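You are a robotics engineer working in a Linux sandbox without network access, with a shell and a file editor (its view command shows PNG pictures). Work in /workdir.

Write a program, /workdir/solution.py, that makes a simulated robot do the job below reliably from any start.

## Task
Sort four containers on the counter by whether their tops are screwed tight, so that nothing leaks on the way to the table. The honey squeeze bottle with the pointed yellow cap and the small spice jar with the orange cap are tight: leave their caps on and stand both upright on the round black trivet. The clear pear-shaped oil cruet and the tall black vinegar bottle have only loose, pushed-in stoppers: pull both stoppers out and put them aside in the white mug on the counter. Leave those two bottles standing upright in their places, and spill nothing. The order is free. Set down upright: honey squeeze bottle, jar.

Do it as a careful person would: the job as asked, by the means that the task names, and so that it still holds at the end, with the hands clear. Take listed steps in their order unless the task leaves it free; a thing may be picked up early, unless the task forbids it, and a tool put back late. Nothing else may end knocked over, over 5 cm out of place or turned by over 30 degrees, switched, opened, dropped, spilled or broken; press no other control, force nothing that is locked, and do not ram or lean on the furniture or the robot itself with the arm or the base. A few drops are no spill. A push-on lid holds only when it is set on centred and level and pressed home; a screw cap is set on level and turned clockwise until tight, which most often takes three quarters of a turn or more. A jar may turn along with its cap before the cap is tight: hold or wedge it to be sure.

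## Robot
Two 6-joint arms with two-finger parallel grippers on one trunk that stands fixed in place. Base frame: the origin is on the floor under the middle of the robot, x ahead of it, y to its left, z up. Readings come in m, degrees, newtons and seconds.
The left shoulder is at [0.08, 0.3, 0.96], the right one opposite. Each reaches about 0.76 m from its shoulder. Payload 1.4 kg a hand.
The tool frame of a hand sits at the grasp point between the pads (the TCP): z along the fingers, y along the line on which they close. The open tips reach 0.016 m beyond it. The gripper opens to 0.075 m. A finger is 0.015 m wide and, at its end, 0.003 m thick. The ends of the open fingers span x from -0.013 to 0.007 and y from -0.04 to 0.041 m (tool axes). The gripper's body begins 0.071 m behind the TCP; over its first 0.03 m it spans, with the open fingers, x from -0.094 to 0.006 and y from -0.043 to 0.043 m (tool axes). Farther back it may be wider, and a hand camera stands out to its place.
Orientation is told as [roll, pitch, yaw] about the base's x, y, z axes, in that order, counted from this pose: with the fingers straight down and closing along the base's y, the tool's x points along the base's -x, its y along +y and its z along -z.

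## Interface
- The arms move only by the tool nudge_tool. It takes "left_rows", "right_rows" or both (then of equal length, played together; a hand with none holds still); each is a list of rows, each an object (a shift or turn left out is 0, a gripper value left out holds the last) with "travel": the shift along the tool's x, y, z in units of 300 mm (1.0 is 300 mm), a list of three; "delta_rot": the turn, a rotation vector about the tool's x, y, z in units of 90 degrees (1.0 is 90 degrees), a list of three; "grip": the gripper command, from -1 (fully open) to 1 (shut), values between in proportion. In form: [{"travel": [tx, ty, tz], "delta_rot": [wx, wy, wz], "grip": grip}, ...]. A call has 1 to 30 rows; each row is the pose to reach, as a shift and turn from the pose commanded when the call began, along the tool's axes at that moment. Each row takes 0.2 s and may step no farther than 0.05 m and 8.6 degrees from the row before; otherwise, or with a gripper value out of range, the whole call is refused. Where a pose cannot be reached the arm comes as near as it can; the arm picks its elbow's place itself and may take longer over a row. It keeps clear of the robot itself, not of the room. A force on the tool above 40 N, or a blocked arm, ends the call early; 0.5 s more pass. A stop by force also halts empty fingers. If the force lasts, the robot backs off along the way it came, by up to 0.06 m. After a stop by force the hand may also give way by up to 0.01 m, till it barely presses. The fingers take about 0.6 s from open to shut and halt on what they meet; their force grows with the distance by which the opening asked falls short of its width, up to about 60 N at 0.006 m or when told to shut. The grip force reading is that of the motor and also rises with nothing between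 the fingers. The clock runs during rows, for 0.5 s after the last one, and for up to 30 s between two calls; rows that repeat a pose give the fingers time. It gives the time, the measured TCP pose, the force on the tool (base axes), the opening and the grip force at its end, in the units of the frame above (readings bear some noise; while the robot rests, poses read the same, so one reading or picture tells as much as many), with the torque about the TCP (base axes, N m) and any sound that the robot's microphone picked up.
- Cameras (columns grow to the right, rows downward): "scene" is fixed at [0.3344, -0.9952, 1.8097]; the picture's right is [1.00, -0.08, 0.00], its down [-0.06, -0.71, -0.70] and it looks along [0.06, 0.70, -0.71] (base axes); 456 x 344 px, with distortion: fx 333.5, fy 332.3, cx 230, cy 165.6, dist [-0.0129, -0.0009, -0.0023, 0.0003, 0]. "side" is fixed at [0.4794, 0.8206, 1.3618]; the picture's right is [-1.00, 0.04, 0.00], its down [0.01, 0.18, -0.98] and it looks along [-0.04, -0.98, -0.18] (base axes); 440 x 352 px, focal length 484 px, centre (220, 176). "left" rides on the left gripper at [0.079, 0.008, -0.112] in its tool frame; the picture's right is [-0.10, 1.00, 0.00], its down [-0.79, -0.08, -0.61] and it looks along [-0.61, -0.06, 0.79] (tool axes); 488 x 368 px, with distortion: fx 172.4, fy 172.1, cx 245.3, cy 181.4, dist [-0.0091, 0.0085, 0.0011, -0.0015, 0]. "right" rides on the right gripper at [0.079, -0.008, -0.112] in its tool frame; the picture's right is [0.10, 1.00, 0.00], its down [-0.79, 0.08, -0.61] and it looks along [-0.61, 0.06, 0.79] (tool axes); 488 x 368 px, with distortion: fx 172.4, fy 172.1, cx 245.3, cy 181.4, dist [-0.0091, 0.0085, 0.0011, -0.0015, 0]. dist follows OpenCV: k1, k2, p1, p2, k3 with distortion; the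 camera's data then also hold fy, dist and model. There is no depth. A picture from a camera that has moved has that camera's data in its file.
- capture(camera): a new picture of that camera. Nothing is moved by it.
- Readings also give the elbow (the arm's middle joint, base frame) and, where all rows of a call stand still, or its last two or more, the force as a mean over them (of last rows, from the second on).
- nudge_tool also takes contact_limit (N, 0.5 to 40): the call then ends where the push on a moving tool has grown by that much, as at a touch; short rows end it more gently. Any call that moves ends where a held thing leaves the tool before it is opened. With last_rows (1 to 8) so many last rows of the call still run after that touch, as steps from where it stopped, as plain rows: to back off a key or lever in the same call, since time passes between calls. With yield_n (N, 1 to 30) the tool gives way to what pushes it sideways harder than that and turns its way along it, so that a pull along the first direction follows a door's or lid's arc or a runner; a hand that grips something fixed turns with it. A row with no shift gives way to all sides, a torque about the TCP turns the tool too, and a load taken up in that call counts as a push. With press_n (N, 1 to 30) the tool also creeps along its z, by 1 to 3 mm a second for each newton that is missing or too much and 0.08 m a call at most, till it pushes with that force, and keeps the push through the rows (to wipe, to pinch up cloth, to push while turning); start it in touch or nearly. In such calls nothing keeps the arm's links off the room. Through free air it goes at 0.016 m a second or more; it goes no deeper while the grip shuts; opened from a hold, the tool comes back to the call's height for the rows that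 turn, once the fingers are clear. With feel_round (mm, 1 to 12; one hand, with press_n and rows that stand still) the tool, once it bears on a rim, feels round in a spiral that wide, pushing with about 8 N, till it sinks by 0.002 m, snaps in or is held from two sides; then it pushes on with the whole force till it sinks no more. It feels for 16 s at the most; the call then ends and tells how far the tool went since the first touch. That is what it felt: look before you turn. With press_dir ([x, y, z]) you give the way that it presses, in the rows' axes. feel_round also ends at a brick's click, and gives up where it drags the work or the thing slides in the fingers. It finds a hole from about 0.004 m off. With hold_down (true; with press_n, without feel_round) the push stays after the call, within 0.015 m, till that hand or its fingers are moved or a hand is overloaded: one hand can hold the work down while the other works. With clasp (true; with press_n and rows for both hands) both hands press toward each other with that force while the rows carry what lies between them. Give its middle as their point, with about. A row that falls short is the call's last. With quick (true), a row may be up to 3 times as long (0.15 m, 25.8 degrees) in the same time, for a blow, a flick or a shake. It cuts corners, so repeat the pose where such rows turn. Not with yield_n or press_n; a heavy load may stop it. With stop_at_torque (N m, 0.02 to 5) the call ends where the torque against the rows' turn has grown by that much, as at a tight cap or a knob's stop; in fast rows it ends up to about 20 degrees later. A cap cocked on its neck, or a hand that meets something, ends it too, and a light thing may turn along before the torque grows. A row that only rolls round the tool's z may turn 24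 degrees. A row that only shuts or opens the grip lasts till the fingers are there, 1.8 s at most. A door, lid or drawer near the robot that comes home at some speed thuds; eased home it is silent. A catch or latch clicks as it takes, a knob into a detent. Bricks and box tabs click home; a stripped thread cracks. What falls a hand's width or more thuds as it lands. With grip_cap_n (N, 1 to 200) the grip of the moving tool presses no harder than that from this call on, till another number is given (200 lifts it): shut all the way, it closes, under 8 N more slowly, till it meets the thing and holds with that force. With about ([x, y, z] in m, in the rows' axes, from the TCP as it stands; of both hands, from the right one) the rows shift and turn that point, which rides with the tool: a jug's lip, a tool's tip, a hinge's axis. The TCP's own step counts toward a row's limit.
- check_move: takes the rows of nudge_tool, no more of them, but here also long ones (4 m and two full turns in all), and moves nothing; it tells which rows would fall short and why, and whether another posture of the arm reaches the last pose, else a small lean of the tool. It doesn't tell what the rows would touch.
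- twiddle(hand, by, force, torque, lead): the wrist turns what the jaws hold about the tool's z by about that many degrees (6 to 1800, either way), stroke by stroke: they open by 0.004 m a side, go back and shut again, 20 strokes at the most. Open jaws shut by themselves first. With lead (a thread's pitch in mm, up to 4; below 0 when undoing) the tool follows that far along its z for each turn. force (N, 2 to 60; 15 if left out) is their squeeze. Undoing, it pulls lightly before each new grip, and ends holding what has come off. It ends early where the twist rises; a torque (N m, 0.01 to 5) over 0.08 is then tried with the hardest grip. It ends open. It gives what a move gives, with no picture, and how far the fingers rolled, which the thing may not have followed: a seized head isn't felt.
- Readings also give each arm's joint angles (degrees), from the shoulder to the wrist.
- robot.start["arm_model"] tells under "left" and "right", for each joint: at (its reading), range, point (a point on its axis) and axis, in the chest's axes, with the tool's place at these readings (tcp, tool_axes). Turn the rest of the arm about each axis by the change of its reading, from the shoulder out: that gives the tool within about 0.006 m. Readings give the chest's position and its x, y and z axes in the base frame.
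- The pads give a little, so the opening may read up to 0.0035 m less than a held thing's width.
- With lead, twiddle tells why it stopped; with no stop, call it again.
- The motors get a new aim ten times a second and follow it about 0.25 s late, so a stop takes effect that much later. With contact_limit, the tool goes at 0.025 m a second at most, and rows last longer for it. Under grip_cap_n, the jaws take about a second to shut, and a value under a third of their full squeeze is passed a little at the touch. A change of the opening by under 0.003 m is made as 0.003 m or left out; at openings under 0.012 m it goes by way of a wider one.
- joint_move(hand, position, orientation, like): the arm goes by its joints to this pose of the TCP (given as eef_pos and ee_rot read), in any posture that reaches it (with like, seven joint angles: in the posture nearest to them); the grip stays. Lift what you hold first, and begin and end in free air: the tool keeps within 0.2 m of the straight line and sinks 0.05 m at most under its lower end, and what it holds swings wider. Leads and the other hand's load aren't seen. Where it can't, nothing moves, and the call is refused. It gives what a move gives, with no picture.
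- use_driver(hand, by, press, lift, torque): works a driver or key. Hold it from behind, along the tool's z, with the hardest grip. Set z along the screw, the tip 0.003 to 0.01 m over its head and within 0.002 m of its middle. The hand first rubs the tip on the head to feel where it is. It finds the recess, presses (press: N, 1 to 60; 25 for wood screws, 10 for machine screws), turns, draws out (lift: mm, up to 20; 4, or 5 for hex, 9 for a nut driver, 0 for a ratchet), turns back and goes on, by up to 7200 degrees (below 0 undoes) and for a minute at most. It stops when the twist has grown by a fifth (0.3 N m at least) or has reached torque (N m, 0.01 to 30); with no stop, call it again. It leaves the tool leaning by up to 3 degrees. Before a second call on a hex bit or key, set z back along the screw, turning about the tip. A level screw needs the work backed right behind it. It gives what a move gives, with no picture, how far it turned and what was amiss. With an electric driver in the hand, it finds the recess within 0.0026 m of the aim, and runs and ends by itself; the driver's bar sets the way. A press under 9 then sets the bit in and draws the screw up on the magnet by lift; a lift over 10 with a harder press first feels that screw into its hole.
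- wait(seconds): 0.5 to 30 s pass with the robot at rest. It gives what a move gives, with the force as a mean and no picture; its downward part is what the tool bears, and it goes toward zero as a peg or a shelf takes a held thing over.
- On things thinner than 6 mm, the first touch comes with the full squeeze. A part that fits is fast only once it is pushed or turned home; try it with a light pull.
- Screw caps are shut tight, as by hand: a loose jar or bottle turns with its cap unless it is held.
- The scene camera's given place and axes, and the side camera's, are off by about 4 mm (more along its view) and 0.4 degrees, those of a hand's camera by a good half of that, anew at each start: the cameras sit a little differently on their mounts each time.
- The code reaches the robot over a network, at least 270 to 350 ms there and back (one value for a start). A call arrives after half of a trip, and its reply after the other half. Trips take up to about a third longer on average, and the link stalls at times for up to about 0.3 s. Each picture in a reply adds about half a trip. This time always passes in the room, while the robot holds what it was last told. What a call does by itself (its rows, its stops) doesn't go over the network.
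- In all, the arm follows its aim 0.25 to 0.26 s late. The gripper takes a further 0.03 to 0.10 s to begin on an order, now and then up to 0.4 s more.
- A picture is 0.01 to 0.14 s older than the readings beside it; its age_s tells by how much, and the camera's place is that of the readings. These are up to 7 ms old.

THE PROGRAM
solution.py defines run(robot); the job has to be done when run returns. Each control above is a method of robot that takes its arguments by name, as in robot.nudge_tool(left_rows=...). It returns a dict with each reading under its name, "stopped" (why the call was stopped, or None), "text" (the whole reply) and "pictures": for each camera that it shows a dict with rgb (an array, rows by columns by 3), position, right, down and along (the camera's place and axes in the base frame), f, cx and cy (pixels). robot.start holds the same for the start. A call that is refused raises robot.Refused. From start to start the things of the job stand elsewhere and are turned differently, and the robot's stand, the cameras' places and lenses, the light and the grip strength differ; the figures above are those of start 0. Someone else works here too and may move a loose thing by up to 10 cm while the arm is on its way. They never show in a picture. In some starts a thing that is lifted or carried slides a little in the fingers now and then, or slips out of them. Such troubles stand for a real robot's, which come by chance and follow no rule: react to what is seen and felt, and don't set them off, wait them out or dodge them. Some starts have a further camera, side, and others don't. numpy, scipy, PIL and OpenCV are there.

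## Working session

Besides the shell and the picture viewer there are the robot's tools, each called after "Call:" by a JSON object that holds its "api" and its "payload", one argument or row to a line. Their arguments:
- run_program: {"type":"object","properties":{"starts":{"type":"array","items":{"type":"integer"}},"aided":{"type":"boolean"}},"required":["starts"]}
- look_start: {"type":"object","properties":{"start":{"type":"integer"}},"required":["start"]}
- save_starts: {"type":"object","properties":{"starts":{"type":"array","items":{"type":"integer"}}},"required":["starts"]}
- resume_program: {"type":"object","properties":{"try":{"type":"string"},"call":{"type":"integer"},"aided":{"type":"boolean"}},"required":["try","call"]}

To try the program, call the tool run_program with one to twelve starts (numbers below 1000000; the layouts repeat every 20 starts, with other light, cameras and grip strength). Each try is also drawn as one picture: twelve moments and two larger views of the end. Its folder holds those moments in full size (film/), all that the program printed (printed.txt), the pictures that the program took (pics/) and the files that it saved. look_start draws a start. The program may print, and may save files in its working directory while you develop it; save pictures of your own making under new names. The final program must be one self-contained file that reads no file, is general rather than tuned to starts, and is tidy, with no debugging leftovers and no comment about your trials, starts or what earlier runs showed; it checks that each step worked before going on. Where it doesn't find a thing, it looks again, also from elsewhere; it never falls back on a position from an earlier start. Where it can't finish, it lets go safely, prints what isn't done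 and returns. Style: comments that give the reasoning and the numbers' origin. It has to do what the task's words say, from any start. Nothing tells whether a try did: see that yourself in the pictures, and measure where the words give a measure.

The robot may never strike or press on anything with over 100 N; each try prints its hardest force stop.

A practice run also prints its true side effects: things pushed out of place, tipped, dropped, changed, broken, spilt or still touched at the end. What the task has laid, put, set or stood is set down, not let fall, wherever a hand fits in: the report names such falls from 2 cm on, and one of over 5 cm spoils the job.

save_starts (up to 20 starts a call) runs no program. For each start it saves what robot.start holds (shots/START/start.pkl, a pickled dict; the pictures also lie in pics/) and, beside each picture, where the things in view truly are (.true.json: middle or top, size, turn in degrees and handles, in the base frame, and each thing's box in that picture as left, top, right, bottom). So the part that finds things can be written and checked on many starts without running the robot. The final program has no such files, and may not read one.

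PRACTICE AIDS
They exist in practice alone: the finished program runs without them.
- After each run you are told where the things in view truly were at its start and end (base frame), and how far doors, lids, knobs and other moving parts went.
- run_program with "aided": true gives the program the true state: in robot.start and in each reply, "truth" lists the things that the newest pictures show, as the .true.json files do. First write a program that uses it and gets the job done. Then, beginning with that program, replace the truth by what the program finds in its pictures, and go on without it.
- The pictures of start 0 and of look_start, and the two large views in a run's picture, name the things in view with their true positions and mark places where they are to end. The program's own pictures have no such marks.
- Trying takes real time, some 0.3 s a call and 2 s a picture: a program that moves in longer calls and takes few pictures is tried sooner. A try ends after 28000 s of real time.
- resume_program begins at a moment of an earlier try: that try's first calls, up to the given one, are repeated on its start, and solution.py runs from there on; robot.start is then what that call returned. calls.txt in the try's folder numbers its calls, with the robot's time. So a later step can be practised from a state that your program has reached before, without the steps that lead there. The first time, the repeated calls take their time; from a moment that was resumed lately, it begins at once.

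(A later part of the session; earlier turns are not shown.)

```bash
cd /workdir; ls; ls dev; cat dev/lib0.py
```

```text
dev
pics
runs
shots
solution.py
start0
a1.py
a2.py
a3.py
bb.py
e1.py
e2.py
e3.py
e4.py
e5.py
e6.py
e7.py
e8.py
e9.py
kin0.py
lib0.py
m_left0.png
m_left1.png
m_right0.png
m_right1.png
m_scene0.png
m_scene1.png
m_side0.png
m_side1.png
mont.py
tab.py
v.py
vp0.py
z.png
zoom.py
import time, pickle
import numpy as np
from scipy.spatial.transform import Rotation as Rot
np.set_printoptions(precision=4,suppress=True,linewidth=170)
DOWN=np.diag([-1.,1.,-1.])
def rx(a): c,s=np.cos(a),np.sin(a); return np.array([[1,0,0],[0,c,-s],[0,s,c]])
def ry(a): c,s=np.cos(a),np.sin(a); return np.array([[c,0,s],[0,1,0],[-s,0,c]])
def rz(a): c,s=np.cos(a),np.sin(a); return np.array([[c,-s,0],[s,c,0],[0,0,1]])
AHEAD=np.array([[0,0,1.],[0,1,0],[-1,0,0]])
def ori(yaw,pitch,roll=0):
    return rz(np.radians(yaw))@ry(np.radians(pitch))@rx(np.radians(roll))@AHEAD
def read_R(e): return Rot.from_euler('xyz',e,degrees=True).as_matrix()@DOWN
def to_rpy(R): return Rot.from_matrix(R@DOWN.T).as_euler('xyz',degrees=True)
SIDE={'left':1,'right':-1}
def neutral(h,q):
    s=SIDE[h]; q=np.radians(q)
    return np.array([-s*q[0],q[1],q[3],q[4],s*(q[5]-np.pi/2),-s*q[6]])
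def fk(h,n):
    p=np.array([0.06,0.3*SIDE[h],0.96]); R=rz(n[0]); p=p+R@[0.02,0,0]; pts=[p]
    R=R@ry(n[1]); p=p+R@[0,0,0.264]; pts.append(p)
    R=R@ry(n[2]-np.pi/2); p=p+R@[0.245,0,0.06]; pts.append(p)
    R=R@ry(n[3]); p=p+R@[0.074,0,0]; pts.append(p)
    R=R@rz(n[4])@rx(n[5]); p=p+R@[0.1664,0,-0.044]
    return p,R@AHEAD,pts
LO=np.radians([-148,-88,2,-88,-88,-118]);HI=np.radians([148,118,175,88,88,118])
def ik(h,p,R):
    w=p-R@[0.044,0,0.1664]-[0.06,0.3*SIDE[h],0.96]
    a=np.arctan2(w[1],w[0]); M=rz(-a)@R@AHEAD.T
    z=M[:,0]; w5=np.arcsin(np.clip(z[1],-1,1)); ps=np.arctan2(-z[2],z[0])
    N=rz(-w5)@ry(-ps)@M; roll=np.arctan2(N[2,1],N[1,1])
    r=np.hypot(w[0],w[1])-0.02-0.074*np.cos(ps); zz=w[2]+0.074*np.sin(ps)
    L1=0.264;L2=np.hypot(.245,.06);d=np.hypot(r,zz)
    c=(d*d-L1*L1-L2*L2)/(2*L1*L2)
    if abs(c)>1: return None
    b=np.arccos(c); q2=np.arctan2(r,zz)-np.arctan2(L2*np.sin(b),L1+L2*np.cos(b)); q3=b+np.arctan2(.06,.245)
    q4=ps-(q2+q3-np.pi/2)
    n=np.array([a,q2,q3,q4,w5,roll])
    return n if np.all(n>=LO) and np.all(n<=HI) else None
class Bot:
    def __init__(s,robot):
        s.r=robot; s.last=robot.start; s.log=[robot.start]
        s.cmd={h:s.pose(h) for h in SIDE}; s.grip={h:-1 for h in SIDE}
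    def pose(s,h): return np.array(s.last[h+'_eef_pos']),read_R(s.last[h+'_ee_rot'])
    def rows(s,h,poses,grip=None):
        p0,R0=s.cmd[h]; out=[]
        for p,R in poses:
            r={'travel':(R0.T@(p-p0)/0.3).tolist(),'delta_rot':(Rot.from_matrix(R0.T@R).as_rotvec()/(np.pi/2)).tolist()}
            if grip is not None: r['grip']=grip
            out.append(r)
        return out
    def line(s,a,b,step=0.03,ang=7):
        p0,R0=a;p1,R1=b; rv=Rot.from_matrix(R0.T@R1).as_rotvec()
        n=int(max(1,np.ceil(np.linalg.norm(p1-p0)/step),np.ceil(np.degrees(np.linalg.norm(rv))/ang)))
        return [(p0+(p1-p0)*k/n,R0@Rot.from_rotvec(rv*k/n).as_matrix()) for k in range(1,n+1)]
    def play(s,h,poses,grip=None,**kw):
        for i in range(0,len(poses),30):
            c=poses[i:i+30]; t=time.time()
            s.last=s.r.nudge_tool(**{h+'_rows':s.rows(h,c,grip)},**kw); s.log.append(s.last)
            s.cmd[h]=c[-1]
            p,R=s.pose(h)
            print(f"{h} t={s.last['time']:.1f} real={time.time()-t:.1f} cmd={c[-1][0]} err={(p-c[-1][0])*1000} rot={np.degrees(Rot.from_matrix(R@c[-1][1].T).as_rotvec())} F={s.last[h+'_contact_force']} open={s.last[h+'_opening']} gf={s.last[h+'_grip_force']} stop={s.last['stopped']}")
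            ex=[l for l in s.last['text'].split('\n') if not l.startswith(('left_','right_','chest','time','left joints','right joints'))]
            if ex: print('   !!',ex)
            if s.last['stopped']: print(s.last['text'].split('\n')[0]); return s.last
        return s.last
    def move(s,h,p,R=None,grip=None,step=0.03,hold=0,**kw):
        R=s.cmd[h][1] if R is None else R
        L=s.line(s.cmd[h],(np.array(p,float),R),step)
        return s.play(h,L+[L[-1]]*hold,grip,**kw)
    def cap(s,c):
        r=s.r.capture(camera=c); s.log.append(r); return r
    def save(s): pickle.dump(s.log,open('log.pkl','wb'))
def truth(rep,name):
    for t in rep.get('truth',[]):
        if t['name']==name and 'centre' in t: return t
def jline(h,a,b,step=0.03,ang=7):
    na=ik(h,*a); nb=ik(h,*b)
    assert na is not None and nb is not None,(na,nb)
    for n in range(1,200):
        P=[fk(h,na+(nb-na)*k/n)[:2] for k in range(n+1)]
        if all(np.linalg.norm(P[k][0]-P[k+1][0])<step and np.degrees(Rot.from_matrix(P[k][1].T@P[k+1][1]).magnitude())<ang for k in range(n)): return P[1:]
def jmove(b,h,p,R,grip=None,**kw):
    r=b.play(h,jline(h,b.cmd[h],(np.array(p,float),R)),grip,**kw)
    for l in r['text'].split('\n'):
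        pass
    return r
def show(r,*names):
    for n in names:
        t=truth(r,n)
        if t: print('   T',n,t['centre'],'tilt',t['tilt'],t['foot_top_z'],t.get('box'))
def jac(h,n):
    p0,R0,_=fk(h,n); J=np.zeros((6,6))
    for i in range(6):
        m=n.copy(); m[i]+=1e-5; p,R,_=fk(h,m)
        J[:3,i]=(p-p0)/1e-5; J[3:,i]=Rot.from_matrix(R@R0.T).as_rotvec()/1e-5
    return J
KP=np.array([80,80,80,10,10,10.])
def loaded(h,p,R,F):
    n=ik(h,p,R); return fk(h,n+jac(h,n)[:3].T@np.array(F,float)/KP)[:2]
def both(b,tl,tr,n=2,**kw):
    rows={}
    for h,t in (('left',tl),('right',tr)):
        p0,R0=b.cmd[h]; rv=Rot.from_matrix(R0.T@t[1]).as_rotvec()
        rows[h+'_rows']=b.rows(h,[(p0+(t[0]-p0)*k/n,R0@Rot.from_rotvec(rv*k/n).as_matrix()) for k in range(1,n+1)]); b.cmd[h]=t
    r=b.last=b.r.nudge_tool(**rows,**kw); b.log.append(r)
    for h in SIDE: print('  ',h,r[h+'_eef_pos'],r[h+'_ee_rot'],'F',r[h+'_contact_force'],r[h+'_opening'],'dq',np.round(np.degrees(ik(h,*b.cmd[h])-neutral(h,r[h+'_joint angles'])),1) if ik(h,*b.cmd[h]) is not None else None)
    ex=[l for l in r['text'].split('\n') if not l.startswith(('left_','right_','chest','time','left joints','right joints'))]
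    if ex: print('   !!',ex)
    return r
```

```bash
cd /workdir; cat dev/e9.py; cat dev/vp0.py; cat dev/bb.py; cat dev/v.py; cat dev/tab.py; ls runs runs/011_start3
```

```text
def jpath(h,na,nb,step=0.04,ang=7.5):
    for n in range(1,200):
        P=[fk(h,na+(nb-na)*k/n)[:2] for k in range(n+1)]
        if all(np.linalg.norm(P[k][0]-P[k+1][0])<step and np.degrees(Rot.from_matrix(P[k][1].T@P[k+1][1]).magnitude())<ang for k in range(n)): return P[1:]
def run(robot):
    import builtins; pr=builtins.print; builtins.print=lambda *a,**k:None
    b=Bot(robot)
    for h,s in SIDE.items():
        n=neutral(h,b.last[h+'_joint angles'])
        for q,grip in (([0,-35,85,80,0,0],1),([-s*35,-25,80,80,0,0],1),([-s*50,-25,118,20,s*45,0],1),([-s*20,-32,80,70,-s*20,s*50],-1),([s*10,-35,100,75,0,0],-1),([0,-35,85,80,0,0],1)):
            q=np.radians(q); b.play(h,jpath(h,n,q),grip); n=q; b.cap(h)
    b.cap('scene'); b.cap('side'); b.save(); builtins.print=pr
exec(open('dev/lib0.py').read())
import cv2,glob
def segs(pic,hand):
    g=(255*(pic['rgb'].astype(np.float32).mean(2)/255)**0.6).astype(np.uint8)
    L=cv2.createLineSegmentDetector(cv2.LSD_REFINE_STD).detect(g)[0].reshape(-1,2,2).astype(float)
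    ln=np.linalg.norm(L[:,0]-L[:,1],axis=1); mid=L.mean(1)
    keep=ln>14
    if hand: keep&=~((abs(mid[:,0]-245)<150)&(mid[:,1]>150)&((mid[:,1]<320)|(abs(mid[:,0]-245)<85)))
    L=L[keep];ln=ln[keep]
    K=np.array([[pic['f'],0,pic['cx']],[0,pic.get('fy',pic['f']),pic['cy']],[0,0,1]])
    u=cv2.undistortPoints(L.reshape(-1,1,2),K,np.array(pic.get('dist',np.zeros(5)))).reshape(-1,2,2)
    r=np.concatenate([u,np.ones((len(u),2,1))],2); r/=np.linalg.norm(r,axis=2,keepdims=True)
    n=np.cross(r[:,0],r[:,1]); n/=np.linalg.norm(n,axis=1,keepdims=True)
    R=np.array([pic['right'],pic['down'],pic['along']]).T
    return n@R.T,ln,L
def level(pic,hand=True):
    n,ln,L=segs(pic,hand)
    g=np.radians(np.arange(-8,8.1,1)); D=np.stack(np.meshgrid(g,g,g,indexing='ij'),-1).reshape(-1,3)
    Q=Rot.from_rotvec(D).as_matrix()
    e=np.abs(np.einsum('gij,nj->gni',Q,n)).min(2)
    sc=(ln*np.exp(-0.5*(e/np.radians(0.8))**2)).sum(1)
    Q=Q[np.argmax(sc)]
    for it in range(15):
        m=n@Q.T; k=np.abs(m).argmin(1); r=m[np.arange(len(m)),k]
        sig=np.hypot(np.radians(0.15),0.25/ln)
        w=1/sig**2/(1+(r/(1.5*sig))**2)**2
        J=np.cross(m,np.eye(3)[k]); H=J.T@(w[:,None]*J)
        Q=Rot.from_rotvec(-np.linalg.solve(H+np.eye(3),J.T@(w*r))).as_matrix()@Q
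    return Q,np.degrees(np.sqrt(np.diag(np.linalg.inv(H)))),len(n)
if __name__=='__main__':
    import sys
    for f in sys.argv[1:]:
        last=None
        for r in pickle.load(open(f,'rb')):
            if 'time' in r: last=r
            for c,pic in r.get('pictures',{}).items():
                Q,s,N=level(pic,c in SIDE); d=Rot.from_matrix(Q).as_rotvec()
                if c in SIDE:
                    n=neutral(c,last[c+'_joint angles']); R=read_R(last[c+'_ee_rot'])
                    print(c.ljust(6),'world',np.round(np.degrees(d),1),'tool',np.round(np.degrees(R.T@d),1),'+-',np.round(s,2),N,'q',np.round(np.degrees(n)))
                else: print(c.ljust(6),'world',np.round(np.degrees(d),1),'+-',np.round(s,2),N)
import sys; sys.path.insert(0,'dev')
from vp0 import *
import json
from PIL import Image,ImageDraw
def truths(s):
    T={}
    for k in (s%20,s%20+20):
      for f in glob.glob(f'shots/{k}/pics/*.true.json'):
        for t in json.load(open(f))['things']:
            if 'centre' in t: T[t['name']]=t
    return T
def proj(pic,R,c,P):
    q=(P-c)@R; x=q[...,0]/q[...,2]; y=q[...,1]/q[...,2]; k1,k2,p1,p2,_=pic.get('dist',np.zeros(5)); r2=x*x+y*y; f=1+k1*r2+k2*r2*r2
    return pic['f']*(x*f+2*p1*x*y+p2*(r2+2*x*x))+pic['cx'], pic.get('fy',pic['f'])*(y*f+p1*(r2+2*y*y)+2*p2*x*y)+pic['cy']
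def board(pic,R,c,xy,z0,z1,w,res=0.00035):
    d=np.r_[xy,0]-c; d[2]=0; d/=np.linalg.norm(d); t=np.array([d[1],-d[0],0])
    U,Z=np.meshgrid(np.arange(-w,w,res),np.arange(z1,z0,-res))
    P=np.r_[xy,0]+U[...,None]*t+Z[...,None]*[0,0,1]
    u,v=proj(pic,R,c,P); im=cv2.remap(pic['rgb'],u.astype(np.float32),v.astype(np.float32),cv2.INTER_CUBIC)
    im=Image.fromarray((255*(im/255.)**0.6).astype(np.uint8)); D=ImageDraw.Draw(im)
    for z in np.arange(np.ceil(z0*100)/100,z1,0.01):
        D.line([(0,(z1-z)/res),(6,(z1-z)/res)],fill=(0,255,0)); 
        if round(z*100)%2==0: D.text((7,(z1-z)/res-5),f'{(z-0.93)*1000:.0f}',fill=(0,255,0))
        for x in np.arange(-0.04,0.041,0.01): D.point(((x+w)/res,(z1-z)/res),fill=(255,0,0)); D.point(((x+w)/res+1,(z1-z)/res),fill=(255,0,0))
    return np.array(im)
if __name__=='__main__':
    out=[]
    for s,n in [(2,'olive oil cruet'),(12,'olive oil cruet'),(0,'balsamic vinegar bottle'),(2,'honey bottle'),(22,'turmeric jar'),(2,'white mug')]:
        pic=pickle.load(open(f'shots/{s}/start.pkl','rb'))['pictures']['side']; T=truths(s)
        R=level(pic,False)[0]@np.array([pic['right'],pic['down'],pic['along']]).T
        xy=np.array(T[n]['centre'][:2])
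        if n=='white mug': a=np.radians(T[n]['yaw']); xy=xy+0.017*np.array([np.cos(a),np.sin(a)])
        out.append(board(pic,R,pic['position'],xy,0.91,1.25,0.05))
    Image.fromarray(np.concatenate(out,1)).save('dev/z.png')
import sys,glob,numpy as np
from PIL import Image,ImageDraw
# usage: v.py out scale cols files...   (hand pictures are turned upright)
out,scale,cols=sys.argv[1],float(sys.argv[2]),int(sys.argv[3]); fs=sys.argv[4:]
ims=[]
for f in fs:
    im=Image.open(f).convert('RGB')
    if 'left' in f.split('/')[-1] or 'right' in f.split('/')[-1]: im=im.rotate(180)
    im=Image.fromarray((255*(np.array(im)/255.)**0.7).astype(np.uint8)).resize((int(im.width*scale),int(im.height*scale)),Image.BICUBIC)
    ImageDraw.Draw(im).text((3,3),f.split('/')[-1],fill=(255,255,0)); ims.append(im)
w=max(i.width for i in ims);h=max(i.height for i in ims)
M=Image.new('RGB',(w*cols,h*((len(ims)+cols-1)//cols)))
for k,i in enumerate(ims): M.paste(i,(w*(k%cols),h*(k//cols)))
M.save(out)
import pickle,json,numpy as np,glob
names=['honey bottle','turmeric jar','olive oil cruet','balsamic vinegar bottle','white mug','trivet']
alln=set()
for s in range(20):
    d=pickle.load(open(f'shots/{s}/start.pkl','rb'))
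    T={}
    for f in glob.glob(f'shots/{s}/pics/*.true.json'):
        for t in json.load(open(f))['things']:
            alln.add(t['name'])
            if 'centre' in t: T[t['name']]=t
    print(s, list(d['pictures']), 'L',d['left_eef_pos'],'R',d['right_eef_pos'], 'chest',d['chest position'])
    print('    scene',d['pictures']['scene']['position'],d['pictures']['scene']['along'],d['pictures']['scene']['f'],d['pictures']['scene']['rgb'].shape, d['pictures']['left']['f'], d['pictures']['left']['rgb'].shape)
    if 'side' in d['pictures']: print('    side',d['pictures']['side']['position'],d['pictures']['side']['along'],d['pictures']['side']['f'])
    for n in T:
        if 'size' in T[n] and 'grate' not in n: print('      ',n.ljust(32),T[n]['centre'],T[n]['size'],T[n]['yaw'],T[n]['foot_top_z'])
print(alln)
runs:
003_start0
004_start0
005_start0
006_start0
007_start0
008_start0
009_start0
010_start0
011_start11
011_start13
011_start17
011_start2
011_start3
011_start5

runs/011_start3:
calls.txt
film
film.png
log.pkl
pics
printed.txt
solution.py
```

```bash
cd /workdir; ls runs/011_start3/pics; python dev/v.py dev/z.png 0.9 4 runs/011_start3/pics/*.png; cat shots/3/pics/000_scene.true.json | head -c 2500
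```

```text
000_left.json
000_left.png
000_right.json
000_right.png
000_scene.json
000_scene.png
000_side.json
000_side.png
002_left.json
002_left.png
004_left.json
004_left.png
007_left.json
007_left.png
009_left.json
009_left.png
012_left.json
012_left.png
014_left.json
014_left.png
016_right.json
016_right.png
019_right.json
019_right.png
021_right.json
021_right.png
024_right.json
024_right.png
027_right.json
027_right.png
029_right.json
029_right.png
030_scene.json
030_scene.png
031_side.json
031_side.png
{"time_s": 0.0, "things": [{"name": "honey bottle", "centre": [0.576, -0.267, 0.997], "size": [0.05, 0.05, 0.134], "yaw": -127.0, "tilt": 0, "foot_top_z": [0.93, 1.064], "box": [189, 119, 209, 156]}, {"name": "trivet", "top": [0.476, -0.467, 0.948], "size": [0.122, 0.122], "yaw": 95.0}, {"name": "turmeric jar", "centre": [0.572, -0.153, 0.98], "size": [0.043, 0.043, 0.1], "yaw": -160.0, "tilt": 0, "foot_top_z": [0.93, 1.03], "box": [178, 158, 196, 184]}, {"name": "olive oil cruet", "centre": [0.567, 0.273, 1.047], "size": [0.078, 0.075, 0.235], "yaw": -106.0, "tilt": 0, "foot_top_z": [0.93, 1.165], "box": [93, 264, 136, 335]}, {"name": "olive oil cruet stopper", "centre": [0.567, 0.273, 1.184], "size": [0.026, 0.026, 0.061], "yaw": -106.0, "tilt": 0, "foot_top_z": [1.154, 1.215], "box": [87, 242, 104, 269]}, {"name": "white mug", "centre": [0.417, -0.203, 0.981], "size": [0.113, 0.079, 0.102], "yaw": -111.0, "tilt": 0, "foot_top_z": [0.93, 1.032], "box": [236, 138, 266, 184]}, {"name": "balsamic vinegar bottle", "centre": [0.52, 0.049, 1.062], "size": [0.051, 0.051, 0.265], "yaw": -95.0, "tilt": 0, "foot_top_z": [0.93, 1.195], "box": [162, 171, 190, 250]}, {"name": "balsamic vinegar bottle stopper", "centre": [0.52, 0.049, 1.21], "size": [0.028, 0.028, 0.055], "yaw":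 -95.0, "tilt": 0, "foot_top_z": [1.182, 1.237], "box": [162, 147, 177, 173]}, {"name": "trivet", "centre": [0.476, -0.467, 0.939], "size": [0.18, 0.18, 0.018], "yaw": 95.0, "tilt": 0, "foot_top_z": [0.93, 0.948], "box": [222, 95, 281, 134]}, {"name": "rear right burner knob", "centre": [0.308, 0.574, 0.774], "handles": [[0.293, 0.574, 0.774]], "moves": "turns", "axis": [-1.0, 0.0, 0.0], "pivot": [0.321, 0.574, 0.774], "now": 0.0, "shut_open": [0.0, 180.0]}, {"name": "honey bottle cap", "centre": [0.576, -0.267, 1.075], "size": [0.027, 0.027, 0.048], "yaw": -127.0, "tilt": 0, "foot_top_z": [1.051, 1.099], "box": [193, 103, 204, 122]}, {"name": "right top drawer", "centre": [0.568, 0.114, 0.806], "handles": [[0.351, 0.114, 0.818]], "moves": "slides", "axis": [-1.0, 0.0, 0.0], "now": 0.0, "shut_open": [0.0, 0.38]}, {"name": "far right drawer", "centre": [0.568, -0.354, 0.806], "handles": [[0.351, -0.354, 0.817]], "moves": "slides", "axis": [-1.0, 0.0, 0.0], "now": 0.0, "shut_open": [0.0, 0.38], "box": [272, 164, 282, 182]}, {"name": "right burner grate", "centre": [0.65, 0.551, 0.917], "size": [0.334, 0.54, 0.05], "yaw": -90.0, "tilt": 0, "foot_top_z": [0.892, 0.942], "box": [-8, 339, 10, 346]}, 
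```

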